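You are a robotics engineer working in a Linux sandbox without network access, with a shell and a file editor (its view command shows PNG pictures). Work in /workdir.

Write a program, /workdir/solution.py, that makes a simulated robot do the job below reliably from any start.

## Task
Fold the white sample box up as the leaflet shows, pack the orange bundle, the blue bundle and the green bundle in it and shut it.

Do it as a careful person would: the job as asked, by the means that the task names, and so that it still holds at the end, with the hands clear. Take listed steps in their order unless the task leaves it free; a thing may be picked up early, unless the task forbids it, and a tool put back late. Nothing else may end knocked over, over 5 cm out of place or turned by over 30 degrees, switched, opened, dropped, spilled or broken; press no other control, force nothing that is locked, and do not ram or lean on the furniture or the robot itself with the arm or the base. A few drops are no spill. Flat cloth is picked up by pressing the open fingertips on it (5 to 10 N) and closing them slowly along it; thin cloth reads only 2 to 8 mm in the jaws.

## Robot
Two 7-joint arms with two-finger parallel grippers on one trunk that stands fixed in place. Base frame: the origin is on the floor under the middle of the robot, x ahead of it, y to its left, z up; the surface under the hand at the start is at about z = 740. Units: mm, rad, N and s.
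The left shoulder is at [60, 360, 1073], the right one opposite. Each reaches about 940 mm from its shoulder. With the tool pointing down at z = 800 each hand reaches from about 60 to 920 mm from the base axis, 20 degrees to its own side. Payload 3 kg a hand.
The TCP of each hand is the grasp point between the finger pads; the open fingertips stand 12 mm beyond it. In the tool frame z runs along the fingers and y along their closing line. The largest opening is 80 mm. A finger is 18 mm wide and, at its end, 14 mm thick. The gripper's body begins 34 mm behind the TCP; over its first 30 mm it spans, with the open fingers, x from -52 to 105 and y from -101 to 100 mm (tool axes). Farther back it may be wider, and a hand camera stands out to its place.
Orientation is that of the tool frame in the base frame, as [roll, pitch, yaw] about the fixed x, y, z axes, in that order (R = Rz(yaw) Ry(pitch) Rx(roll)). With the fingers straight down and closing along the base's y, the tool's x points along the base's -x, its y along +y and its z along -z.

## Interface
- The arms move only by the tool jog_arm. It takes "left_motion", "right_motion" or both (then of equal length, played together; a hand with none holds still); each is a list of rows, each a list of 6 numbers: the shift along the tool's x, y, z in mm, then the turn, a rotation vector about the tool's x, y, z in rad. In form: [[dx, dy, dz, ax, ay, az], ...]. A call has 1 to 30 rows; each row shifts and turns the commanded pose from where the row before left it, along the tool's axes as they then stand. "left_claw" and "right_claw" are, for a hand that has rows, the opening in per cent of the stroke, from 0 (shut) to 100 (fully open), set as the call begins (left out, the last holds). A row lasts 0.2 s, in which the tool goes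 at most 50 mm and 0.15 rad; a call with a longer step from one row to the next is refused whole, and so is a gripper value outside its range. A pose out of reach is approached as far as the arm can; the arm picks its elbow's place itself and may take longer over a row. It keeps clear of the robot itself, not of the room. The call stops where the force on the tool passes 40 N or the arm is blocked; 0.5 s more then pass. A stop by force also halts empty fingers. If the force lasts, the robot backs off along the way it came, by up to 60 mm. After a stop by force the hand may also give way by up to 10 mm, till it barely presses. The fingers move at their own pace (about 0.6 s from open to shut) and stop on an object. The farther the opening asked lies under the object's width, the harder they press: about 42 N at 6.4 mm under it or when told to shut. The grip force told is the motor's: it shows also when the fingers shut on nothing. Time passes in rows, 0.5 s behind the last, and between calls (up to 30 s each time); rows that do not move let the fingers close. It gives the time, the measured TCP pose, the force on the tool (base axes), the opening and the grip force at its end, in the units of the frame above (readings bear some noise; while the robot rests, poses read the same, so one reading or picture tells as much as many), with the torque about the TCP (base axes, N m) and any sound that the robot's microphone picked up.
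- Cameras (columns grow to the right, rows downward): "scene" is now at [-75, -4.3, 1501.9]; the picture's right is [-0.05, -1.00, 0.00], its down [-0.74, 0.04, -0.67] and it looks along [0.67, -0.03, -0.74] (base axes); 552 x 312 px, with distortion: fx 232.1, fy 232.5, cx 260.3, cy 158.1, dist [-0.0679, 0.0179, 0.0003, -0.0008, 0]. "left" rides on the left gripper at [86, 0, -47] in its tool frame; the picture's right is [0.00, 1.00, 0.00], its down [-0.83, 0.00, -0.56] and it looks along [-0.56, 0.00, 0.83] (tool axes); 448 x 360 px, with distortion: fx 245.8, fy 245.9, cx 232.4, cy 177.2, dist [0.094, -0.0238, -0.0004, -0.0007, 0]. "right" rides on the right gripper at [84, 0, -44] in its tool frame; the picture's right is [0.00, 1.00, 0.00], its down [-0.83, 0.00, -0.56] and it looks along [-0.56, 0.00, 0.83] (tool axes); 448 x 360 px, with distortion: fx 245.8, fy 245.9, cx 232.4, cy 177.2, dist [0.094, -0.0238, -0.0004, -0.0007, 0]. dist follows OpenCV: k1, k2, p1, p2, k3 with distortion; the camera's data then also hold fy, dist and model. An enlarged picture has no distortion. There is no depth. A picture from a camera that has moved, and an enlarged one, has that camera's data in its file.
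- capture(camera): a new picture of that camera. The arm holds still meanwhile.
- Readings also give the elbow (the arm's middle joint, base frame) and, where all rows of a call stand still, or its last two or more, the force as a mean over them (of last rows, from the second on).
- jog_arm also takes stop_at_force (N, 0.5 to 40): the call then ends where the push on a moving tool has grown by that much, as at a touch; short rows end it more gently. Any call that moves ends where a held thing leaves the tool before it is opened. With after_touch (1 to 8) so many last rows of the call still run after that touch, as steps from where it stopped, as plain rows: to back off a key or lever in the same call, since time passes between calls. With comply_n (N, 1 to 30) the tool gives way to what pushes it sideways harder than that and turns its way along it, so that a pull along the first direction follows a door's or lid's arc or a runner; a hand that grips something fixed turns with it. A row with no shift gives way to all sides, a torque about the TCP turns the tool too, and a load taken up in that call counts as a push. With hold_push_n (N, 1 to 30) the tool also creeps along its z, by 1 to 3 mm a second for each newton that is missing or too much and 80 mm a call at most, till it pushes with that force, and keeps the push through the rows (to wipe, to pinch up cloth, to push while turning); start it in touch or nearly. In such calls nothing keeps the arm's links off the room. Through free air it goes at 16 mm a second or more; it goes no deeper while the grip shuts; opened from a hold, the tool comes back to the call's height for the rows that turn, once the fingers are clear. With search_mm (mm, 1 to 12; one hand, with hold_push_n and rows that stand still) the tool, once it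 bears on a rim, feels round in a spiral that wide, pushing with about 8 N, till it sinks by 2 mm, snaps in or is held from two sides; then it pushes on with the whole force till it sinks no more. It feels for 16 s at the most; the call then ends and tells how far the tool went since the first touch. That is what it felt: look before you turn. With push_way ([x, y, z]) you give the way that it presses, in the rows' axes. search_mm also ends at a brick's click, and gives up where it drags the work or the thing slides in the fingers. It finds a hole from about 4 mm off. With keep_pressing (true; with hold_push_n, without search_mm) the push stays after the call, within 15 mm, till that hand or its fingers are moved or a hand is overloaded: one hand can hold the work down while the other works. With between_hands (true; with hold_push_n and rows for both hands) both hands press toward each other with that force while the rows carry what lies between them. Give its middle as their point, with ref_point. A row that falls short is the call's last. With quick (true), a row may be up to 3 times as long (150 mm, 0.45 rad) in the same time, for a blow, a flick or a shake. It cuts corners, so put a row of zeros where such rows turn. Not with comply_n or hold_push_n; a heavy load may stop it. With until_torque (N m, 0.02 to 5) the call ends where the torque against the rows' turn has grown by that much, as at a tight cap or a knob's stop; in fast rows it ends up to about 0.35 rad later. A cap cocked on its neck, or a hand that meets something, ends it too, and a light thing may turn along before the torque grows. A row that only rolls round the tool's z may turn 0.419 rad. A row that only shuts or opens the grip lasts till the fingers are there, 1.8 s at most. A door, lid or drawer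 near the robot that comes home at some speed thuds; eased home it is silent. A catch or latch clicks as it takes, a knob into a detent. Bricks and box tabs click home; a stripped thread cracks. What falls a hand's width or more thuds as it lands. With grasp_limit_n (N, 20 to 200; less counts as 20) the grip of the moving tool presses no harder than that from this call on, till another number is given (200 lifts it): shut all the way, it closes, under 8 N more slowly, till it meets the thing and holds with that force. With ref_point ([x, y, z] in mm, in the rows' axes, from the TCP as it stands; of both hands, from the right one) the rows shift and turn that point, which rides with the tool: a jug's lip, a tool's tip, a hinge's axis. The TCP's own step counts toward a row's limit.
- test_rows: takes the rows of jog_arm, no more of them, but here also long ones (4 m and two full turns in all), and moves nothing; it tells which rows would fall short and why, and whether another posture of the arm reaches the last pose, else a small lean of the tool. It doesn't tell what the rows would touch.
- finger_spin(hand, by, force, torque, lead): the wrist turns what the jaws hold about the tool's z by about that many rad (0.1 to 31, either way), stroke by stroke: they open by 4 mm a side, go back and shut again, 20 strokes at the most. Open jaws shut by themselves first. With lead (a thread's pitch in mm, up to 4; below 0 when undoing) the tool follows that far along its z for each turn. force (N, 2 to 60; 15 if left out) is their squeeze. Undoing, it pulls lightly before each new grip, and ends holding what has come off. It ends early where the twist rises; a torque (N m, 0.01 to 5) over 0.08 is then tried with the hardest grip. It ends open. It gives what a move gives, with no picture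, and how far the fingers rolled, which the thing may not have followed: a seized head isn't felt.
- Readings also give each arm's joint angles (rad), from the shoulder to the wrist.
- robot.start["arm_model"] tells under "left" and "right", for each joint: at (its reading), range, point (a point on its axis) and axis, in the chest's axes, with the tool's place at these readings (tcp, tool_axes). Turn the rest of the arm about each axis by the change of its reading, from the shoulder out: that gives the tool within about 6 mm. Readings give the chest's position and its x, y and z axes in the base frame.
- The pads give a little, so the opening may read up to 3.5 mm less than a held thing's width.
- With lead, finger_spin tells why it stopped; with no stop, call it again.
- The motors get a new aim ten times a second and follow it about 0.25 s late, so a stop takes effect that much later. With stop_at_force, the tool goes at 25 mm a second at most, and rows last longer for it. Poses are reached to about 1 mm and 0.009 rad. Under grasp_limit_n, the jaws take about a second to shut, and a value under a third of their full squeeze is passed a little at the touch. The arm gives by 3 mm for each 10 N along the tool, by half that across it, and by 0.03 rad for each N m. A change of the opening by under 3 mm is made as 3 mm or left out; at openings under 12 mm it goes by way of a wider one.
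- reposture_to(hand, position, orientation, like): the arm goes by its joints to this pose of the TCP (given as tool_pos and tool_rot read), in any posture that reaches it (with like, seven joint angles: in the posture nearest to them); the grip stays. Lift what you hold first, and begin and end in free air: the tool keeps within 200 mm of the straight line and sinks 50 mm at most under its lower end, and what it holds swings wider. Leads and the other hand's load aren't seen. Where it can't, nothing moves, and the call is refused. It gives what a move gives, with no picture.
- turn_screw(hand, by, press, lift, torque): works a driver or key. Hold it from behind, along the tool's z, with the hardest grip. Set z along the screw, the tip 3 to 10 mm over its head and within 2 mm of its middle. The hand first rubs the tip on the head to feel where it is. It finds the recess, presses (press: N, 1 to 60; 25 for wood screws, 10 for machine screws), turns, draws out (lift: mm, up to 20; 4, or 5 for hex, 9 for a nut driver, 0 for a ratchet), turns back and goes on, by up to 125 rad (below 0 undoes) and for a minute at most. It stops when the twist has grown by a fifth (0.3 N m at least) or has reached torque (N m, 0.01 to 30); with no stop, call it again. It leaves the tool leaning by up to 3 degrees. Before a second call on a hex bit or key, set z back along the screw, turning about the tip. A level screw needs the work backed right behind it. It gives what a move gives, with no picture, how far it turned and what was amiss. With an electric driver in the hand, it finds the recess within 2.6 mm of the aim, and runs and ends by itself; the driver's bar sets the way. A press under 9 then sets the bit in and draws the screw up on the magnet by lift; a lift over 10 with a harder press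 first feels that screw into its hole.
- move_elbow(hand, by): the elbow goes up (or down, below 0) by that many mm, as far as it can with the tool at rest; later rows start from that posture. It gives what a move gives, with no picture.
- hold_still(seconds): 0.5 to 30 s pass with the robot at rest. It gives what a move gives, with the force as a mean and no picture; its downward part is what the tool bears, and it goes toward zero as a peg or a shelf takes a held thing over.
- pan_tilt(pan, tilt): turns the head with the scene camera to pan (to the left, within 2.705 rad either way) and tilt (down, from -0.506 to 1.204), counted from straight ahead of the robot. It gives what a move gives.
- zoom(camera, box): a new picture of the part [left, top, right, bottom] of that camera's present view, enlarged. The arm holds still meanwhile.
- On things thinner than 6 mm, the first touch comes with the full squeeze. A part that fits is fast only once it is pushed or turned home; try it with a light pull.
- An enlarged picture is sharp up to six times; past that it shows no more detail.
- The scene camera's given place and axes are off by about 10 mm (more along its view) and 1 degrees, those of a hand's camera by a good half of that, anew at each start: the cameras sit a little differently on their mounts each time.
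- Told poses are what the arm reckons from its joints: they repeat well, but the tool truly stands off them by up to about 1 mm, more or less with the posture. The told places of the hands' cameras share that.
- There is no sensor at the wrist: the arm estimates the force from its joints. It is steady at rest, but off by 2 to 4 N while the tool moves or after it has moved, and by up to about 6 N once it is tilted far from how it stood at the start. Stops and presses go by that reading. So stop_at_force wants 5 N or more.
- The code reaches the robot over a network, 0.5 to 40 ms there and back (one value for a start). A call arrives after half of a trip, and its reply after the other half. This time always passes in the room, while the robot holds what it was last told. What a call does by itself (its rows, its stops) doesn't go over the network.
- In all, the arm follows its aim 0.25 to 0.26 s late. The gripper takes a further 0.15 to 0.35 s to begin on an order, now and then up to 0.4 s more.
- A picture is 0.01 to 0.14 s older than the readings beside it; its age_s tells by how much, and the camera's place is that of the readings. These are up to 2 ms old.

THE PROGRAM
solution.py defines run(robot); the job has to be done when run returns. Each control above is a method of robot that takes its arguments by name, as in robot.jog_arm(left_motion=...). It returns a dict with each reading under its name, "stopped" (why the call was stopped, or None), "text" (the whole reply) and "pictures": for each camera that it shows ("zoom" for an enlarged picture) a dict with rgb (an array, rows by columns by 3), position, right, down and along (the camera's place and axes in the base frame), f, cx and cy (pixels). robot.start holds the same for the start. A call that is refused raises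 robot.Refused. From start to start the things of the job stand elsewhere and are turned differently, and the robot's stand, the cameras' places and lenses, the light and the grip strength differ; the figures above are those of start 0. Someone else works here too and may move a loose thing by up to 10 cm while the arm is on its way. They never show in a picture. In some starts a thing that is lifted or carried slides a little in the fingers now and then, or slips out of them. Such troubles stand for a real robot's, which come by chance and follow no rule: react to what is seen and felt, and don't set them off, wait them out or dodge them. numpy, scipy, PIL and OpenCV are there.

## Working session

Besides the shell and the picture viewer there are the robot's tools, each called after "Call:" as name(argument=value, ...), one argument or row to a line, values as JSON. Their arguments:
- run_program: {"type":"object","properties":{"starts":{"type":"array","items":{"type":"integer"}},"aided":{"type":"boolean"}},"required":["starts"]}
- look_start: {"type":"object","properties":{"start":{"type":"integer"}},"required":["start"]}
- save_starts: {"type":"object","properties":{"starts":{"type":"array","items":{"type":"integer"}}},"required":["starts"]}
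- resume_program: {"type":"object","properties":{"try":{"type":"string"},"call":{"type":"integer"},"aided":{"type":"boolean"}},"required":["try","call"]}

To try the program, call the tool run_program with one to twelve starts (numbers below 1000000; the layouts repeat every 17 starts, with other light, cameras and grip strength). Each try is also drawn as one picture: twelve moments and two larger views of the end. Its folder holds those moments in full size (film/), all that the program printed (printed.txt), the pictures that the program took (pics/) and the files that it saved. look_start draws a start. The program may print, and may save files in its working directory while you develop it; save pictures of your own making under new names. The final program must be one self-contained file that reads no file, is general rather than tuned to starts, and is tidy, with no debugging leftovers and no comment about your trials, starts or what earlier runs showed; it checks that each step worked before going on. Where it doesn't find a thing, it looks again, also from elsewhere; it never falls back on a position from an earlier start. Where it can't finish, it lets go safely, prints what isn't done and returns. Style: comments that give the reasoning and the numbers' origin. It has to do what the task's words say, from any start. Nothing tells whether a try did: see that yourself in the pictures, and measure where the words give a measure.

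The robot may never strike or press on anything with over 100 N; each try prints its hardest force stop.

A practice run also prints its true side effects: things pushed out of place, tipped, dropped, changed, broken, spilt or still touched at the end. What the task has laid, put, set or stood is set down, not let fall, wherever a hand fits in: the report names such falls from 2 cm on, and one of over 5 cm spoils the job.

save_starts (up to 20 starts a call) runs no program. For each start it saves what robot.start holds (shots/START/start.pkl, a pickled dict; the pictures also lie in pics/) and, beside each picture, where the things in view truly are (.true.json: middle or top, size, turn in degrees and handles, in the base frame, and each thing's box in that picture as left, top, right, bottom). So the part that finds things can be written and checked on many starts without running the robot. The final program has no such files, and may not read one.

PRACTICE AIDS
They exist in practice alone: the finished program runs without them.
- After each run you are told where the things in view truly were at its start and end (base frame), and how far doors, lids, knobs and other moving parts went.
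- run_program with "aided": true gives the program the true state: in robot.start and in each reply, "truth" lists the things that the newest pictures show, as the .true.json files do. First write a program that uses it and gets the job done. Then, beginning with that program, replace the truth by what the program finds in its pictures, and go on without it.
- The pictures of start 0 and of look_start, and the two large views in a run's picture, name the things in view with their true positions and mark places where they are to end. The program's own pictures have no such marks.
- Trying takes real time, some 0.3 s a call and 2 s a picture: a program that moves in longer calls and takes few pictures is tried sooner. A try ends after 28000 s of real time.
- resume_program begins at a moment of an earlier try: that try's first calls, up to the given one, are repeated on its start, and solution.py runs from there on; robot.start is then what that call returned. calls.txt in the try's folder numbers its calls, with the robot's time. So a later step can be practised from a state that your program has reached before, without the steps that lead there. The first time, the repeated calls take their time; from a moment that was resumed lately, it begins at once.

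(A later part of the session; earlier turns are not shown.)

```bash
cd /workdir && sed -n 1,420p src/p4.py
```

```text
# ---------------------------------------------------------------- the job

COLOURS = ("orange", "blue", "green")
# The middle of a wing's straight edge.
WING_U = 187
# A crease keeps 0.59 of the angle that it was held at for 8 s, and stays wherever it is
# left up to 8 degrees short of that.
HOLD_SECONDS = 8
# Fingertips this high above a bundle's underside pass over the flat card beside it.  At the
# greater height the hand's body passes over a side, and the pads still have 6 mm of the bundle.
GRIP_Z, HIGH_GRIP = 5, 9.5
# A carried bundle's underside: 15 mm above the walls, or 8 mm above another bundle.
HIGH, LOW = 72, 24
# The stack's place: the middle between the inner wall with the tuck and the back ears.
STACK_U = 3
# An opening that holds the card with half of the full squeeze.
PINCH = 1.5
# The height of the folded front wall's top, which is also that of the shut lid.
WALL_TOP = 58.5
# Where back wall and lid come to rest when they are let go on the way up: first the wall's
# crease yields, then the lid's, and at last the tuck or the wings hold both.
LID_STATES = [*((wall, wall / 8) for wall in range(0, 45, 3)), *itertools.product((45, 48), range(6, 58, 2)),
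              *itertools.product((84, 88), range(60, 94, 2))]


def on_tuck(wall, lid, tuck, radius, out=0):
    """For these three folds, the (u, z) of a point that far along the tuck and outside it."""
    angle = wall + lid + tuck
    return (vec(FLOOR_U, HALF) + WALL * heading(wall) + (TUCK_U - LID_U) * heading(wall + lid)
            + radius * heading(angle) + out * heading(angle - 90))


class Eyes:
    """Knows where the box, the mat and the bundles are."""

    def __init__(self, robot):
        self.arms = Arms(robot)
        self.fix = dict.fromkeys(("scene", "left", "right"), np.zeros(6))
        self.scene = self.box = self.mat = self.mat_half = self.white = None
        self.folds, self.bundles, self.packed = {}, {}, []

    def picture(self, camera):
        return View(self.arms.call("capture", camera=camera)["pictures"][camera], self.fix[camera])

    def zoom(self, pose, u0, u1, half_width, heights=(0,)):
        """An enlarged scene picture of a block that is given in the frame of pose."""
        pixels = self.scene.project(place(pose, list(itertools.product((u0, u1), (-half_width, half_width), heights))))
        size = vec(*self.scene.white.shape[::-1])
        middle = (pixels.min(0) + pixels.max(0)) / 2
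        half = np.clip(np.ptp(pixels, axis=0) / 2, size / 12, size / 2)
        middle = np.clip(middle, half, size - half)
        reply = self.arms.call("zoom", camera="scene", box=np.r_[middle - half, middle + half].round().astype(int).tolist())
        return View(reply["pictures"]["zoom"], self.fix["scene"])

    def zoom_on_box(self, names=PANELS):
        u, v = np.concatenate([PANELS[name][3] for name in names]).T
        return self.zoom(self.box, u.min() - 15, u.max() + 15, np.abs(v).max() + 15, (0, 60))

    def hand_picture(self, hand, over, axes):
        self.arms.fly({hand: [(over, axes)]}, {hand: 80}, still=2)
        return self.picture(NAME[hand])

    def wide_views(self):
        """Ever other looks at the whole mat: from the head, then from each hand."""
        self.arms.home()
        yield self.zoom(self.mat, -150, MAT_DEPTH + 20, self.mat_half + 70)
        for hand in NAME:
            view = self.hand_picture(hand, place(self.mat, (120, hand * 150, 330)), DOWN)
            self.arms.home()
            yield view

    def survey(self):
        """Find the flat blank, set the cameras right on it, then find the mat and the bundles."""
        for pan in (None, None, 0.0, 0.35, -0.35):
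            self.arms.home()
            if pan is not None:
                self.arms.call("pan_tilt", pan=pan, tilt=0.83)
            self.scene = self.picture("scene")
            # The windows are wide because the camera is not yet set right.
            self.box, share = find_box(self.scene, {}, vec(620, 0), 400, np.arange(0.0, 360, 3), (8, 6, 5))
            if share > 0.5 and self.calibrated() and self.found_mat():
                return self.look_at_bundles()
        raise Trouble("the flat box is not to be seen on its mat")

    def calibrated(self):
        shots = []
        middle = place(self.box, MIDDLE)
        for hand in NAME:
            # Two places far apart for each of two turns of the hand: the shifts show how
            # the camera is turned, the turns show how it is shifted.
            for ahead, aside, height, axes in ((140, 130, 250, across(hand)), (-170, 130, 230, across(hand)),
                                               (-130, 190, 300, DOWN), (-130, -130, 230, DOWN)):
                over = middle + vec(ahead, hand * aside, height)
                over[:2] = min(over[0], 730), hand * max(hand * over[1], -120)
                shots.append((NAME[hand], self.hand_picture(hand, over, axes)))
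            self.arms.home()
        shots.append(("scene", self.zoom_on_box()))
        pose, fix, share = calibrate(shots, self.box)
        if share > 0.6:
            self.box, self.fix = pose, fix
            self.scene.correct(fix["scene"])
        return share > 0.6

    def found_mat(self):
        view = self.zoom((*place(self.box, MIDDLE)[:2], 0), -330, 400, 480)
        card = place(self.box, [[(u, v, 2 * HALF) for u in range(-100, 201, 20) for v in range(-100, 101, 20)]])
        self.white = np.median(view.sample(view.rgb, view.project(card))[0], 0)
        self.mat, self.mat_half = find_mat(view, self.white, place(self.box, MIDDLE)) or (None, None)
        return self.mat is not None

    def look_at_box(self, unsure=()):
        """With the hands away, find the box again by all its panels but the unsure ones."""
        views = self.wide_views()
        for _ in range(4):
            self.box, share = self.refind_box(self.zoom_on_box(), unsure)
            if share > 0.45:
                return
            for view in itertools.islice(views, 1):
                self.box, _ = find_box(view, self.folds, place(self.mat, (150, 0, 0)), 300, np.arange(0.0, 360, 3))
        raise Trouble("the box is not to be seen")

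    def refind_box(self, view, unsure=()):
        """The box's pose, where it was unless it fits clearly better elsewhere, and the fit."""
        here = fit_box(view, self.folds, self.box, unsure=unsure)
        if here[1] > 0.7:
            return here
        elsewhere = find_box(view, self.folds, self.box, 120, self.box[2] + np.arange(-30, 31, 3))[0]
        elsewhere = fit_box(view, self.folds, elsewhere, unsure=unsure)
        return elsewhere if elsewhere[1] > here[1] + 0.1 else here

    def confirm_box(self):
        """With the hands over it and hiding much of it, make sure nobody has moved the box."""
        pose, share = self.refind_box(self.zoom_on_box(), ["tuck"])
        moved = np.abs(wrap(pose - self.box) * [1, 1, 2]).max() if share > 0.3 else 0
        # Such a look is good to 2 mm, and a hand that is already there may be 8 mm out.
        if moved > 2.5:
            self.box = pose
        if moved > 8:
            raise Trouble("the box has been moved")

    def close_views(self, names):
        """Ever other looks at some of the box's panels: from the head, then from each hand."""
        yield self.zoom_on_box([*names, "floor"])
        u, v, _ = np.concatenate([corners(self.folds, name) for name in names]).mean(0)
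        for hand in NAME:
            view = self.hand_picture(hand, place(self.box, (u, v / 2, 240)) + vec(-70, hand * 50, 0), DOWN)
            self.arms.home()
            yield view

    def measure(self, *choices):
        """Measure folds (see fit_folds) and note those of the clearest look."""
        names = [name for group, _ in choices for name in group]
        looks = []
        for view in self.close_views(names):
            for pose in (self.box, fit_box(view, self.folds, self.box, unsure=names)[0]):
                looks.append(fit_folds(view, pose, self.folds, *choices))
            self.folds, clearness = max(looks, key=lambda look: look[1])
            if clearness > CLEAR:
                return

    def bundle_near(self, colour, pose, reach=20):
        """A close look at a bundle that should lie level at pose; None if it doesn't."""
        view = self.zoom(pose, -125 - reach, 125 + reach, 30 + reach, (BUNDLE[2],))
        found, share = find_bundle(view, colour, self.white, pose, reach, pose[2] + np.arange(-8, 9, 2), pose[3])
        # In the hand, its body hides a third of the bundle.
        return found if share > 0.35 else None

    def others(self, colour, height=0):
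        """What the other bundles claim, of those that reach above that height."""
        return [(pose, [BUNDLE_PATCH]) for name, pose in self.bundles.items()
                if name != colour and pose[3] + BUNDLE[2] > height]

    def on_something(self, colour, pose):
        return gap(place(pose, BUNDLE_POINTS * [1, 0.7, 1]), [(self.box, footprint(self.folds)), *self.others(colour)]) == 0

    def look_at_bundles(self):
        """Find the bundles that are still to be packed."""
        missing = [colour for colour in COLOURS if colour not in self.packed]
        for view in self.wide_views():
            for colour in list(missing):
                pose, share = find_bundle(view, colour, self.white, place(self.mat, (200, 0, 0)), 420, np.arange(0.0, 360, 4))
                if share < 0.45 or self.on_something(colour, pose):
                    over = vec(min(pose[0] - 90, 700), pose[1], TABLE + 240)
                    pose, share = find_bundle_astray(self.hand_picture(side_of(pose), over, DOWN), colour, self.white, pose)
                    self.arms.home()
                elif (close := self.bundle_near(colour, pose)) is not None:
                    pose = close
                if share > 0.45:
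                    self.bundles[colour] = pose
                    missing.remove(colour)
            if not missing:
                return
        raise Trouble(f"the {missing[0]} bundle is not to be seen")


class Job(Eyes):
    def at(self, u, v, z, axes, point=TIP * Z, box=None):
        """The pose that puts a point of the tool at a place; place and axes in the box frame."""
        box = self.box if box is None else box
        axes = turn(Z, box[2]) @ axes
        return place(box, (u, v, z)) - axes @ point, axes

    def go(self, hand, *poses, jaws=None, **options):
        return self.arms.move({hand: list(poses)}, None if jaws is None else {hand: jaws}, **options)

    def attempt(self, action, done, what):
        """Do a step until a look shows that it has worked, three times at the most."""
        for _ in range(3):
            try:
                action()
            except Trouble as trouble:
                print(f"While trying to {what}: {trouble}")
                self.arms.let_go()
            self.arms.home()
            if done():
                return
        raise Trouble(f"could not {what}")

    @property
    def facing(self):
        """+1 while the lid lies away from the robot, -1 while it lies toward it."""
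        return 1 if cos(self.box[2]) > 0 else -1

    @property
    def near_hand(self):
        return side_of(place(self.box, MIDDLE))

    def hold_down(self, hand, u, v, axes, force, z=2 * HALF):
        """Pin the card with the fingertips, for as long as this hand is left alone."""
        # The last rows are short, as card on a table is hard.
        self.go(hand, *(self.at(u, v, z + above, axes) for above in (15, 7, 3.5, 2, 0.8, -0.4, -1.7, -3)))
        # Begun in the air, the press would overshoot; 3 mm too deep is some 10 N.
        self.go(hand, self.arms.aim[hand], still=3, hold_push_n=force, keep_pressing=True,
                push_way=(-Z @ self.arms.aim[hand][1]).tolist())
        if abs(self.arms.lag(hand)[2] - 3) > 4:
            raise Trouble("the holding fingers did not come down on the card")

    def lift_edge(self, hand, finger, length, bite, clearance):
        """Raise a flat flap to 60 degrees; finger(out, z) is the pose that has the working face
        of the finger that far from the crease and its tip that high.

        Nothing gets under a flap, so the finger leans on its cut edge, aiming bite too far,
        and takes it up by friction.  The tip passes clearance above the table.
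        """
        def beside(z):
            return finger(length + 6, z)

        # An edge of 3 mm can't be met without feeling for the table first.
        if self.go(hand, beside(3), stop_at_force=9):
            raise Trouble("the fingers met something beside the flap")
        self.go(hand, beside(-2.5), step=0.9, still=1)
        low = (self.arms.pose(hand)[0] - beside(0)[0])[2] + clearance
        self.go(hand, beside(3))
        self.arms.aim[hand] = self.arms.pose(hand)
        self.go(hand, beside(low))
        self.go(hand, finger(length - bite, low), step=3.5, still=1)
        self.go(hand, *(finger((length - bite) * cos(angle), low + (length - 4) * sin(angle))
                        for angle in (2, 5, 9, 14, 20, 27, 34, 42)))
        # The flap now stays at 20 degrees, and its edge can be taken 12 mm up the finger,
        # where it won't slip off.
        self.go(hand, beside(25), beside(low + 2), step=12)
        self.go(hand, *(finger((length - 5) * cos(angle), low + max(length * sin(angle) - 12, 2))
                        for angle in range(15, 61, 5)), step=5)

    # ------------------------------------------------------------ making room

    def clear(self, claims):
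        """Move every bundle that lies in the way of the claims to a free place on the mat."""
        for _ in range(6):
            self.look_at_bundles()
            moves = self.ways_out(claims)
            if not moves:
                return
            try:
                self.move_bundle(*moves[0])
            except Trouble as trouble:
                print(f"While making room: {trouble}")
                self.arms.let_go()
        raise Trouble("could not get the bundles out of the way")

    def ways_out(self, claims):
        """For each bundle in the way of the claims: its colour, a hand and the nearest free pose."""
        spots = place(self.mat, [(a, b, 0) for a in np.arange(90, MAT_DEPTH - 125, 12)
                                 for b in np.arange(10 - self.mat_half, self.mat_half - 9, 6)])
        bundles, moves = dict(self.bundles), []
        for colour, pose in self.bundles.items():
            if gap(place(pose, BUNDLE_POINTS), claims) > 2 and not self.on_something(colour, pose):
                continue
            hand = side_of(pose[:2] - place(self.box, MIDDLE)[:2])
            others = [other for name, other in bundles.items() if name != colour]
            free = spots[reaches(hand, spots)]
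            for points, taken in ((BUNDLE_POINTS, [(self.box, [*footprint(self.folds), TRAY_ROOM]), *claims]),
                                  (BUNDLE_POINTS, [(other, [BUNDLE_PATCH, GRIP_PATCH]) for other in others]),
                                  (GRIP_POINTS, [(other, [BUNDLE_PATCH]) for other in others])):
                free = free[gap(free[:, None] + points, taken) > np.full(len(free), 6)]
            if not len(free):
                raise Trouble(f"there is no free place for the {colour} bundle")
            spot = min(free, key=lambda spot: np.linalg.norm(spot[:2] - pose[:2]))
            bundles[colour] = lying(spot, pose[2] + wrap(-pose[2], 180))
            moves.append((colour, hand, bundles[colour]))
        return moves

    def descend(self, hand, pose, **options):
        """Go down to pose with care, and tell how far above it a touch has ended that."""
        self.go(hand, pose, stop_at_force=9, **options)
        return (self.arms.pose(hand)[0] - pose[0])[2]

    def way_in(self, colour, hand):
        """Where along a bundle, as near its middle as may be, the fingers have room to come
        down, and how much.  If something lies alongside all of it, that is beyond an end."""
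        pose, options = self.bundles[colour], []
        # A bundle that has come down on the box may have pushed a flap out of its place.
        enough = 1 if pose[3] < 8 else 15
        for along in (-125, *range(-102, 103, 6), 125):
            points = place(pose, GRIP_POINTS + (along, 0, GRIP_Z))
            tips = points[:, 2].mean() - TABLE
            # A wall meets the finger at its root, which is 9 mm thicker.
            room = min(gap(points, self.others(colour, tips)), gap(points, [(self.box, footprint(self.folds, tips))]) - 9)
            options.append((reaches(hand, points.mean(0)), min(room, enough) - abs(along) / 200, along, room))
        return max(options)[2:]

    def move_bundle(self, colour, hand, goal):
        """Take a bundle and lay it at goal, either end first."""
        def holding(pose, along):
            axes = turn(Z, pose[2]) @ turn(Y, pose[4])
            return (place(pose, (along, 0, BUNDLE[2] / 2)) + (grip + TIP - BUNDLE[2] / 2) * axes[:, 2],
                    axes @ turn(Z, wrist(hand, start) - start[2]) @ DOWN)

        def lowest_tips(pose):
            """The hand's body, 46 mm above the tips, has to clear the walls."""
            return 12 if gap(place(pose, BODY_POINTS + at * X), [(self.box, [TRAY_PATCH])]) < 5 else 0

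        def over(pose, height):
            return holding(lying(pose, pose[2], height), at)

        start = self.bundles[colour]
        entry, room = self.way_in(colour, hand)
        at = np.clip(entry, -102, 102)
        goal = lying(goal, start[2] + wrist(hand, goal) - wrist(hand, start), goal[3])
        grip = np.clip(lowest_tips(start) - start[3], GRIP_Z, HIGH_GRIP)
        swept = np.concatenate([place(pose, BUNDLE_POINTS) for pose in np.linspace(start, goal, 12)])
        carry = HIGH if gap(swept, [(self.box, [RAISED_PATCH])]) == 0 else LOW
        grasp = holding(start, at)
        lifted = shifted(grasp, max(carry - start[3] + 111 * abs(sin(start[4])), 10) * Z)
        self.take(colour, hand, holding(start, entry), grasp, BUNDLE[1] + 7 + np.clip(room, 0, 10))
        try:
            self.go(hand, lifted, over(goal, carry), step=40, carrying=True)
            if goal[3]:
                goal = self.aimed_anew(colour, goal)
                self.go(hand, over(goal, carry), carrying=True)
            if self.descend(hand, over(goal, max(goal[3], lowest_tips(goal) - grip)), carrying=True) > 12:
                raise Trouble(f"the {colour} bundle came down on something")
        except Trouble:
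            if abs(self.arms.reading(hand, "opening") - BUNDLE[1]) < 4:
                self.go(hand, shifted(self.arms.aim[hand], (lifted[0] - self.arms.aim[hand][0]) * Z), lifted, carrying=True)
                self.descend(hand, grasp, carrying=True)
            raise
        finally:
            self.arms.grip(hand, BUNDLE[1] + 9, grasp_limit_n=200)
            self.arms.back_off(hand, 100 * Z)

    def take(self, colour, hand, entry, grasp, opening):
        """Come down at entry, go on to grasp, which pushes aside what lies too close, and grip."""
        self.arms.fly({hand: [shifted(entry, 90 * Z), shifted(entry, 30 * Z)]}, {hand: opening})
        if self.descend(hand, entry) > 3:
            raise Trouble(f"the fingers met something on the way down to the {colour} bundle")
        self.go(hand, grasp, step=5)
        if abs(self.arms.grip(hand, 0, grasp_limit_n=25) - BUNDLE[1]) > 4:
            raise Trouble(f"the {colour} bundle is not between the jaws")

    def aimed_anew(self, colour, goal):
        """A bundle may have been shifted before the jaws shut, or have slid in them since.  With
        it held over goal, tell where the grip has to go instead."""
        self.confirm_box()
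        held = self.bundle_near(colour, lying(goal, goal[2], HIGH), 100)
        if held is None:
            raise Trouble(f"the {colour} bundle is not to be seen in the hand")
        along = heading(goal[2])
        return lying(goal[:2] - along * ((held - goal)[:2] @ along), *goal[2:4])

    # ------------------------------------------------------------ sliding the box

    def working_pose(self, patches):
        """Where to put the box: square to the table, with the front flaps over its edge so
        that a finger gets under them, and with the bundles off the patches if that can be."""
        # At x = 526 the arms reach the tuck.  The front crease has to stay on the table.
        ahead = np.clip(526 - self.mat[0], 82 - MAT_MARGIN, 145 - MAT_MARGIN)
        points = np.array([place(pose, BUNDLE_POINTS) for pose in self.bundles.values()])
        options = []
        # The flaps stay on the mat, and the far hand has to reach the lid.
        for y in np.arange(max(self.mat[1] + 200 - self.mat_half, -120), min(self.mat[1] + self.mat_half - 200, 120), 5):
            goal = vec(self.mat[0] + ahead, y, 0)
            claims = [(pose, footprint(self.folds)) for pose in slide_path(self.box, goal)] + [(goal, patches)]
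            gaps = gap(points, claims)
            merit = np.minimum(gaps, 15).sum() - 100 * np.sum(gaps < 2) - 0.02 * abs(abs(y) - 50)
            options.append((merit, goal, claims))
        for _, goal, claims in sorted(options, key=lambda option: -option[0]):
            with contextlib.suppress(Trouble):
                self.ways_out(claims)
                return goal, claims
        raise Trouble("there is no room to slide the box into place")

    def slide(self, side, goal):
        """Pinch a raised side, which also stands it upright, and take the box to goal."""
        angle = wrap(goal[2] - self.box[2])
        # For a long turn the near hand has to reach both sides, and its wrist turns further
        # one way than the other.
        hand = side if abs(angle) < 45 else self.near_hand
        axes = DOWN if hand * angle > -60 else turn(Z, 180) @ DOWN
        top = side * (FLOOR_V + WALL * cos(self.folds["side", side]) / 2)
        self.arms.fly({hand: [self.at(0, top, 110, axes), self.at(0, top, 70, axes)]}, {hand: 36})
        self.confirm_box()
        self.go(hand, self.at(0, top, 25, axes), self.at(0, side * FLOOR_V, 25, axes))
        self.arms.grip(hand, PINCH)
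        self.go(hand, *(self.at(0, side * FLOOR_V, 25, axes, box=pose) for pose in slide_path(self.box, goal)), step=15)
        self.box, self.folds["side", side] = goal, 90
        self.arms.grip(hand, 24)
        self.arms.back_off(hand, 85 * Z)
```

```bash
cd /workdir && sed -n 421,850p src/p4.py
```

```text
    def arrange(self, side, patches):
        self.look_at_bundles()
        goal, claims = self.working_pose(patches)
        self.clear(claims)
        self.bring(side, goal)

    def bring(self, side, goal):
        def done():
            self.look_at_box()
            return np.abs(wrap(self.box - goal) / [8, 8, 4]).max() < 1

        self.attempt(lambda: self.slide(side, goal), done, "slide the box into place")

    # ------------------------------------------------------------ folding

    def lift_flap(self, side, u, crease, edge, holder, top):
        """Fold a side or a wing over to the angle top with the back of the shut fingers."""
        hand, flip = side * self.facing, turn(Z, 90 - 90 * self.facing)
        holder_axes, length = flip @ across(-hand), edge - crease

        def finger(out, z):
            return self.at(u, side * (crease + out), z, flip @ DOWN, vec(0, -hand * FINGER, TIP))

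        def on_face(angle, radius=length - 12):
            return finger(*(radius * heading(angle) + HALF * heading(angle - 90) + (0, HALF)))

        self.arms.fly({-hand: [self.at(*holder, z, holder_axes) for z in (90, 25)],
                       hand: [finger(length + 6, z) for z in (90, 25)]}, {-hand: 70, hand: 0})
        self.hold_down(-hand, *holder, holder_axes, 30)
        self.confirm_box()
        # 5 mm too far gives 10 N on the edge, three times what the crease asks.  Tips that
        # slide sideways on the mat judder, so they stay above it.
        self.lift_edge(hand, finger, length, 5, 1)
        arc = [on_face(angle) for angle in np.linspace(90, top, 7)]
        self.go(hand, *arc, step=10)
        self.arms.wait(HOLD_SECONDS)
        self.go(hand, *arc[::-1], finger(22, length - 8), finger(22, 90), step=12)
        self.arms.back_off(-hand, 85 * Z)

    def fold_side(self, side):
        name, ears = ("side", side), [("ear", side, end) for end in (1, -1)]

        def action():
            self.clear([(self.box, [finger_patch(side, 0, SIDE_V)])])
            self.look_at_box()
            self.lift_flap(side, 0, FLOOR_V, SIDE_V, (0, -side * 80), 159)

        def done():
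            # On the way over, the ears meet the card and stay bent outward.
            self.folds.update({name: 90, **dict.fromkeys(ears, -30)})
            self.look_at_box([name, *ears])
            self.measure(([name], np.arange(0, 101, 2)), (ears, (0, -30)))
            self.folds.update(dict.fromkeys(ears, -30 if self.folds[name] > 80 else 0))
            return self.folds[name] > 84

        self.attempt(action, done, "fold a side up")

    def fold_sides(self):
        points = np.concatenate([place(pose, BUNDLE_POINTS) for pose in self.bundles.values()])
        first = max(NAME, key=lambda side: gap(points, [(self.box, [finger_patch(side, 0, SIDE_V)])]))
        self.fold_side(first)
        self.arrange(first, [TRAY_ROOM, finger_patch(-first, 0, SIDE_V)])
        self.fold_side(-first)

    def turn_ears(self, side, ends):
        """Fold ears in with the jaws as a loose fork.

        The fork twists an ear about its crease; a plain push would tip the side over instead.
        """
        up, inside = vec(0, side * cos(89), sin(89)), vec(0, -side * sin(89), cos(89))

        def fork(end, angle, above=0):
            way = end * cos(angle) * X + sin(angle) * inside
            point = vec(end * EAR_U, side * FLOOR_V, HALF) + (28 + above) * up + 44 * way
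            return self.at(*point, np.column_stack([-way, np.cross(up, way), -up]))

        holder = (178, -side * 60)
        self.arms.fly({-side: [self.at(*holder, 90, across(-side))], side: [self.at(0, side * 150, 110, across(side))]},
                      {-side: 56, side: 40})
        self.hold_down(-side, *holder, across(-side), 20)
        self.confirm_box()
        for end in ends:
            # The wrist turns no further out than this; the open fork still takes the ear in.
            start = max(self.folds["ear", side, end], -25)
            self.go(side, fork(end, start, 55), fork(end, start), jaws=40)
            self.arms.grip(side, 6)
            self.go(side, *(fork(end, angle) for angle in (*np.arange(start + 7.5, 152, 7.5), 152)))
            self.arms.wait(5)
            self.go(side, *(fork(end, angle) for angle in np.linspace(152, 85, 10)[1:]))
            self.arms.grip(side, 24)
            self.go(side, fork(end, 85, 55))
            self.folds["ear", side, end] = 85
        self.arms.back_off(-side, 90 * Z)

    def fold_ears(self):
        def ends_out(side):
            return [end for end in (-1, 1) if self.folds["ear", side, end] < 76]

        def done(side):
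            ears = [("ear", side, end) for end in (-1, 1)]
            self.look_at_box([("side", side), *ears])
            self.measure(([("side", side)], np.arange(78, 95, 2)), (ears, np.arange(77, 94, 4)))
            for ear in ears:
                self.measure(([ear], np.arange(-50, 120, 2)))
            return not ends_out(side)

        for side in NAME:
            self.attempt(lambda: self.turn_ears(side, ends_out(side)), lambda: done(side), "fold the ears in")
        # The sides have sagged outward by now, which lifts the ears into the inner wall's way.
        self.bring(1, self.box)
        self.arrange(-1, [TRAY_ROOM, *(finger_patch(side, WING_U, WING_V) for side in NAME)])

    def roll_front(self):
        """Raise the front wall, roll the inner wall over the ears and press its tabs home."""
        # Leaning back this far, the near hand's wrist would come too close to its shoulder.
        hand, opening = -self.near_hand, 40

        def back(u, z, up=0, opening=opening):
            return self.at(u, 70 * hand, z, across(hand, 45), on_finger(hand, opening / 2 + FINGER, up))

        def under(angle, bend, opening=0):
            """The far finger's back under the flap's end, with its upper creases bent by bend."""
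            way = heading(180 - angle - bend)
            end = (vec(-FLOOR_U, HALF) + 52.9 * heading(180 - angle) + 7 * heading(180 - angle - bend / 2)
                   + 53.4 * way + HALF * heading(270 - angle - bend))
            return back(*end, 12, opening) if angle + bend < 45 else back(*(end - 12 * way), 0, opening)

        def pad(u, z, lean, opening, up=0):
            """The near finger's pad on the outside of the front wall."""
            return self.at(u, 70 * hand, z + up, across(hand, lean), on_finger(hand, -opening / 2, up))

        def rolled(z, lean, opening):
            return pad(-63.2, z, lean, opening, 15.5)

        # First break the lowest crease alone: it bears the most while the flap is long.
        # The robot's own stand leaves no more room than this behind the flap.
        before = shifted(under(-4, 0), -19 * turn(Z, self.box[2])[:, 0])
        self.arms.fly({-hand: [self.at(66, -v * hand, z, across(-hand)) for v, z in ((200, 150), (25, 90), (25, 25))],
                       hand: [self.at(-30, 120 * hand, 130, across(hand)), shifted(before, 110 * Z), shifted(before, 60 * Z)]},
                      {-hand: 80, hand: 0})
        self.hold_down(-hand, 66, -25 * hand, across(-hand), 25)
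        self.confirm_box()
        self.go(hand, before)
        self.go(hand, *(under(*state) for state in ((-4, 0), (3, 3), (10, 7), (20, 9), (32, 9), (45, 9), (60, 9), (75, 9))), step=8)
        self.go(hand, under(60, 6), under(45, 3), under(28, 0), under(28, 0, opening), step=12)
        self.arms.grip(hand, opening)
        # The holder makes way; the far finger then curls the flap over and down inside while
        # the near one comes to rest against the wall.
        self.arms.back_off(-hand, 25 * Z)
        self.hold_down(-hand, 115, -25 * hand, across(-hand), 20)
        self.go(hand, *(back(u, z) for u, z in ((-138, 64), (-108, 89), (-70, 97), (-52, 96), (-39, 91), (-25, 78))), step=8)
        for z, lean in ((38, 35), (32, 30), (26, 30), (20, 30)):
            self.go(hand, pad(-65, z, lean, opening), step=8)
        self.go(hand, pad(-63.4, 18, 15, 34), jaws=34, step=3, swing=3.5)
        self.go(hand, pad(-63.4, 17, 0, 30), jaws=30, step=3, swing=3.5)
        self.go(hand, rolled(18, -12, 30), step=3, swing=3.5)
        self.go(hand, rolled(17, -12, 24), step=3)
        # A light pinch feels where the wall is; a hard one 2 mm beside it would wrench the arm.
        opening = self.arms.grip(hand, 0, grasp_limit_n=22)
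        ahead = vec(*heading(self.box[2]), 0)
        self.box = self.box + ahead * ((self.arms.pose(hand)[0] - rolled(17, -12, opening)[0]) @ ahead)
        self.go(hand, rolled(17, -12, opening), jaws=0, still=3, grasp_limit_n=200)
        # Rolling the pinch one way lifts the tabs over the floor, the other way drags them
        # down into their slots.
        for lean in (-8, -4, 0, -8, -16, -24):
            self.go(hand, rolled(16, lean, float(self.arms.reading(hand, "opening"))), step=1, swing=2, still=1)
        self.arms.grip(hand, 36)
        self.arms.aim[hand] = self.arms.pose(hand)
        self.go(hand, rolled(20, 0, 30), rolled(100, 0, 30))
        self.arms.back_off(-hand, 90 * Z)

    def fold_front(self):
        flaps = {"front wall": 90, "wall top": 82, "inner wall": 98, ("ear", 1, -1): 90, ("ear", -1, -1): 90}

        def done():
            # Each of the two tabs clicks as it goes home.
            locked = self.arms.heard.count("click") >= 2
            if locked:
                self.folds.update(flaps)
            self.look_at_box(() if locked else flaps)
            return locked

        self.arms.heard = ""
        self.attempt(self.roll_front, done, "lock the front wall")

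    def fold_wing(self, side):
        name = ("wing", side)

        def action():
            self.clear([(self.box, [finger_patch(side, WING_U, WING_V)])])
            self.look_at_box()
            self.lift_flap(side, WING_U, LID_V, WING_V, (170, -side * 70), 165)

        def done():
            # A wing has to lean in a little to pass inside the side when the lid comes down.
            self.folds[name] = 95
            self.look_at_box([name])
            self.measure(([name], np.arange(0, 112, 1.5)))
            return self.folds[name] > 90

        self.attempt(action, done, "fold a wing of the lid")

    def lift_tuck(self):
        """Fold the tuck like a wing, but only so far that it springs back to about 50 degrees:
        that spring against the inner wall is all that keeps the lid shut."""
        hand, length = self.near_hand, END_U - TUCK_U

        def finger(out, z):
            # The far finger's pad does the work, which keeps the hand's body off what stands
            # behind the mat.  The lean lifts the near finger over the lid.
            return self.at(TUCK_U + out, 58 * hand, z, across(hand, -3), on_finger(hand, 40))

        def on_face(angle):
            return finger(*(35 * heading(angle) + HALF * heading(angle - 90) + (0, HALF)))

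        # Tilted away, the holder can stand nearly in line with the push, so the box doesn't turn.
        holder, tilted = (118, -12 * hand), across(-hand, 0, 18)
        self.arms.fly({-hand: [self.at(*holder, z, tilted) for z in (100, 25)],
                       hand: [finger(length + 6, z) for z in (80, 25)]}, {-hand: 80, hand: 80})
        self.hold_down(-hand, *holder, tilted, 30, 5)
        self.confirm_box()
        # This crease is twice as long as a side's; 10 mm too far gives 19 N on its edge.  A
        # push toward the robot bends the arm upward, so the tip has to start on the mat.
        self.lift_edge(hand, finger, length, 10, -0.6)
        self.go(hand, on_face(85), on_face(96), step=10)
        self.arms.wait(1)
        self.go(hand, on_face(80), finger(45, 25), finger(45, 80), step=10)
        self.arms.back_off(-hand, 85 * Z)

    def fold_lid_flaps(self):
        for side in NAME:
            self.fold_wing(side)

        def action():
            self.clear([(self.box, [(TUCK_U, END_U + 40, -100, 100)])])
            self.look_at_box(["tuck"])
            self.lift_tuck()

        def done():
            self.folds["tuck"] = 50
            self.look_at_box(["tuck"])
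            # Round 50 degrees the tuck's edge moves along the line of sight, so the picture
            # only tells that from a tuck that has slipped off early.
            self.measure((["tuck"], [*range(0, 25, 3), 50]))
            return self.folds["tuck"] == 50

        self.attempt(action, done, "fold the tuck")

    # ------------------------------------------------------------ packing

    def pack_one(self, colour, level):
        def stack(way=90):
            return lying(place(self.box, (STACK_U, 0, 0)), self.box[2] + way, level)

        def action():
            set_down.append(False)
            self.look_at_bundles()
            self.look_at_box()
            self.move_bundle(colour, side_of(self.bundles[colour][:2] - self.box[:2]), stack())
            set_down[-1] = True

        def done():
            # Even if it has fallen into place, a bundle is taken up once more and set down.
            if set_down == [False]:
                return False
            self.look_at_box()
            for way in (90, -90):
                pose = self.bundle_near(colour, stack(way))
                # The tuck has to pass before the stack, and the wings beside it with 5 mm to spare.
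                if pose is not None and np.all(np.abs(wrap(pose - stack(way)))[:3] < (9, 4.5, 4)):
                    self.bundles[colour] = pose
                    return True
            return False

        set_down = []
        self.attempt(action, done, f"pack the {colour} bundle")
        self.packed.append(colour)

    def pack(self):
        for index, colour in enumerate(COLOURS):
            self.pack_one(colour, 2 * HALF + index * BUNDLE[2])

    # ------------------------------------------------------------ shutting

    def raise_lid(self, hand):
        """Pinch the tuck and lead the lid up and over with it, until it slopes by 55 degrees."""
        wall_now, lid_now = self.folds["back wall"], self.folds["lid"]

        def pinch(wall, lid, tuck, radius=17):
            # The wrist can lean the hand back to just short of level.
            tuck = min(tuck, 177 - wall - lid)
            u, z = on_tuck(wall, lid, tuck, radius)
            return self.at(u, hand * 88, z, across(hand, wall + lid + tuck - 90))

        # The back wall's crease has to give first, so the other two are kept within their
        # springy range (18 degrees) until the wall stands.
        course = [(0, 0, 90), (3, 3, 85), (7, 7, 78), (12, 10, 72), (18, 12, 66), (26, 12, 60), (34, 12, 55), (42, 12, 50),
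                  (50, 12, 48), (58, 12, 46), (66, 12, 45), (74, 12, 44), (81, 13, 43), (87, 15, 42), (87, 22, 40)]
        course = [(wall, max(lid, lid_now), tuck) for wall, lid, tuck in course if wall > min(wall_now, 86)]
        start = wall_now, lid_now, min(90, course[0][2] + 5)
        # The holder stands on the front wall's top, leaning away from the coming lid.
        leaning = turn(Y, -25) @ DOWN
        self.arms.fly({-hand: [self.at(-59, -hand * 88, z, leaning) for z in (120, 80)],
                       hand: [pinch(*start, radius) for radius in (90, 60)]}, {-hand: 32, hand: 80})
        self.hold_down(-hand, -59, -hand * 88, leaning, 20, WALL_TOP)
        self.confirm_box()
        self.go(hand, pinch(*start))
        self.arms.grip(hand, 0)
        self.go(hand, *(pinch(*state) for state in course), step=12, carrying=True)
        self.arms.back_off(-hand, 30 * Z)
        self.arms.fly({-hand: [self.at(-80, -hand * 200, 130, leaning), self.at(40, -hand * 270, 200, across(-hand))]}, {-hand: 62})
        self.go(hand, *(pinch(87, lid, 35) for lid in (30, 38, 46, 55) if lid > min(lid_now, 54)), step=8, carrying=True)
        self.folds.update({"back wall": 87, "lid": 55})

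    def tuck_in(self, hand):
        """The other hand lowers the lid while this one bends the tuck in behind the front wall."""
        lid_now = self.folds["lid"]

        def straddle(lid, aside=20, back=0):
            """One finger behind the back wall, which would lean out, and one on the lid."""
            behind, way = vec(64, 41), heading(lid + 90)
            crease = vec(FLOOR_U, HALF + WALL) + HALF * heading(lid) - behind
            span = crease + (np.sqrt((crease @ way) ** 2 - crease @ crease + 62 ** 2) - crease @ way) * way
            u, z = behind + span / 2 + back * heading(78)
            return self.at(u, -hand * aside, z, across(-hand, -np.degrees(np.arctan2(span[1], -span[0])), 15))

        def push(lid, tuck, out=0):
            u, z = on_tuck(90, lid, tuck, 29, HALF + out)
            return self.at(u, hand * 25, z, across(hand, 10, 15), on_finger(hand, 12.5, 1))

        self.arms.fly({-hand: [straddle(lid_now, 200, 60), straddle(lid_now, back=50), straddle(lid_now, back=15)]}, {-hand: 62})
        self.go(-hand, straddle(lid_now), step=5)
        self.arms.grip(hand, 36)
        self.arms.back_off(hand, -70 * self.arms.aim[hand][1][:, 2])
        self.arms.fly({hand: [self.at(-130, hand * 60, 160, across(hand, 40)), push(lid_now, 30, 25), push(lid_now, 30, 8)]}, {hand: 0})
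        # At 96 degrees the tuck's edge just grazes the wall as it comes down.  The arms' give
        # takes 10 from the aim, so 114 leaves it 6 mm of room.
        self.go(hand, *(push(lid_now, tuck) for tuck in np.linspace(38, 103, 10)), step=5)
        for lid, tuck in ((60, 114), (64, 114), (67, 110), (70, 101)):
            self.arms.move({hand: [push(max(lid, lid_now), tuck)], -hand: [straddle(max(lid, lid_now))]}, step=5)
        self.go(-hand, straddle(76), step=3, swing=3)
        self.go(hand, *(self.at(-85, hand * 25, z, across(hand, 10, 15)) for z in (80, 115)), step=10)
        self.go(-hand, straddle(84), step=3, swing=3)
        self.arms.wait(3)
        self.arms.fly({-hand: [straddle(84, back=60), self.at(40, -hand * 270, 200, across(-hand))]})

    def press_lid(self, hand):
        """Press the lid's front down flush and let its crease settle."""
        def over(z):
            return self.at(-30, hand * 25, z, across(hand, 10, 15))

        self.arms.fly({hand: [over(115), over(85)]}, {hand: 0})
        # Tilted and leaning, the fingers' corner is some 5 mm lower than their middle.
        self.go(hand, over(72), over(WALL_TOP + 3.5), step=3)
        self.arms.wait(HOLD_SECONDS)
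        self.go(hand, over(70), step=5)
        self.arms.back_off(hand, 60 * Z)

    def close_lid(self):
        """Take the lid on from wherever it stands."""
        hand = self.near_hand
        if self.folds["back wall"] < 75 or self.folds["lid"] < 50:
            self.raise_lid(hand)
        if self.folds["lid"] < 76:
            self.tuck_in(hand)
        self.press_lid(hand)

    def centre_box(self):
        """Take the box by its front wall to where both arms have room for the lid."""
        hand = self.near_hand
        goal = vec(self.box[0], 40 * hand, self.box[2])

        def on_wall(z, box=None):
            return self.at(-57, 0, z, across(hand), box=box)

        self.arms.fly({hand: [on_wall(120), on_wall(75)]}, {hand: 22})
        self.confirm_box()
        if self.go(hand, on_wall(40), stop_at_force=9):
            raise Trouble("the fingers did not pass round the front wall")
        self.arms.grip(hand, 0, grasp_limit_n=20)
        self.go(hand, on_wall(40, goal), step=12)
        self.box = goal
        self.arms.grip(hand, 22, grasp_limit_n=200)
        self.arms.back_off(hand, 70 * Z)

    def shut(self):
        lid_panels = ["back wall", "lid", "tuck", ("wing", 1), ("wing", -1)]

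        def centred():
            self.look_at_box()
            return abs(self.box[1]) < 65

        def done():
            self.folds.update({"back wall": 87.5, "lid": 92, "tuck": 88})
            self.look_at_box(lid_panels)
            self.folds, clearness = fit_folds(self.zoom_on_box(["floor"]), self.box, self.folds, (["lid"], range(70, 96)))
            if clearness < 0.5:
                self.measure((["back wall", "lid"], LID_STATES), (["tuck"], (48, 56)), (lid_panels[3:], [96]))
            # Level is 180 degrees, and the picture tells it to within 2.
            return self.folds["back wall"] + self.folds["lid"] > 175

        if not centred():
            self.attempt(self.centre_box, centred, "slide the box to the middle")
        self.folds.update({"back wall": 0, "lid": 0})
        self.attempt(self.close_lid, done, "shut the lid")


def run(robot):
    job = Job(robot)
    steps = [("find the box and the bundles", job.survey), ("fold the sides up", job.fold_sides),
             ("fold the ears in", job.fold_ears), ("fold and lock the front wall", job.fold_front),
             ("fold the lid's wings and tuck", job.fold_lid_flaps), ("pack the bundles", job.pack),
             ("shut the lid", job.shut)]
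    for index, (_, step) in enumerate(steps):
        try:
            step()
        except Trouble as trouble:
            job.arms.let_go()
            with contextlib.suppress(Trouble):
                job.arms.home()
            print(f"Stopped: {trouble}. Not done: {'; '.join(what for what, _ in steps[index:])}.")
            return
    print("The box is folded, packed and shut.")
```

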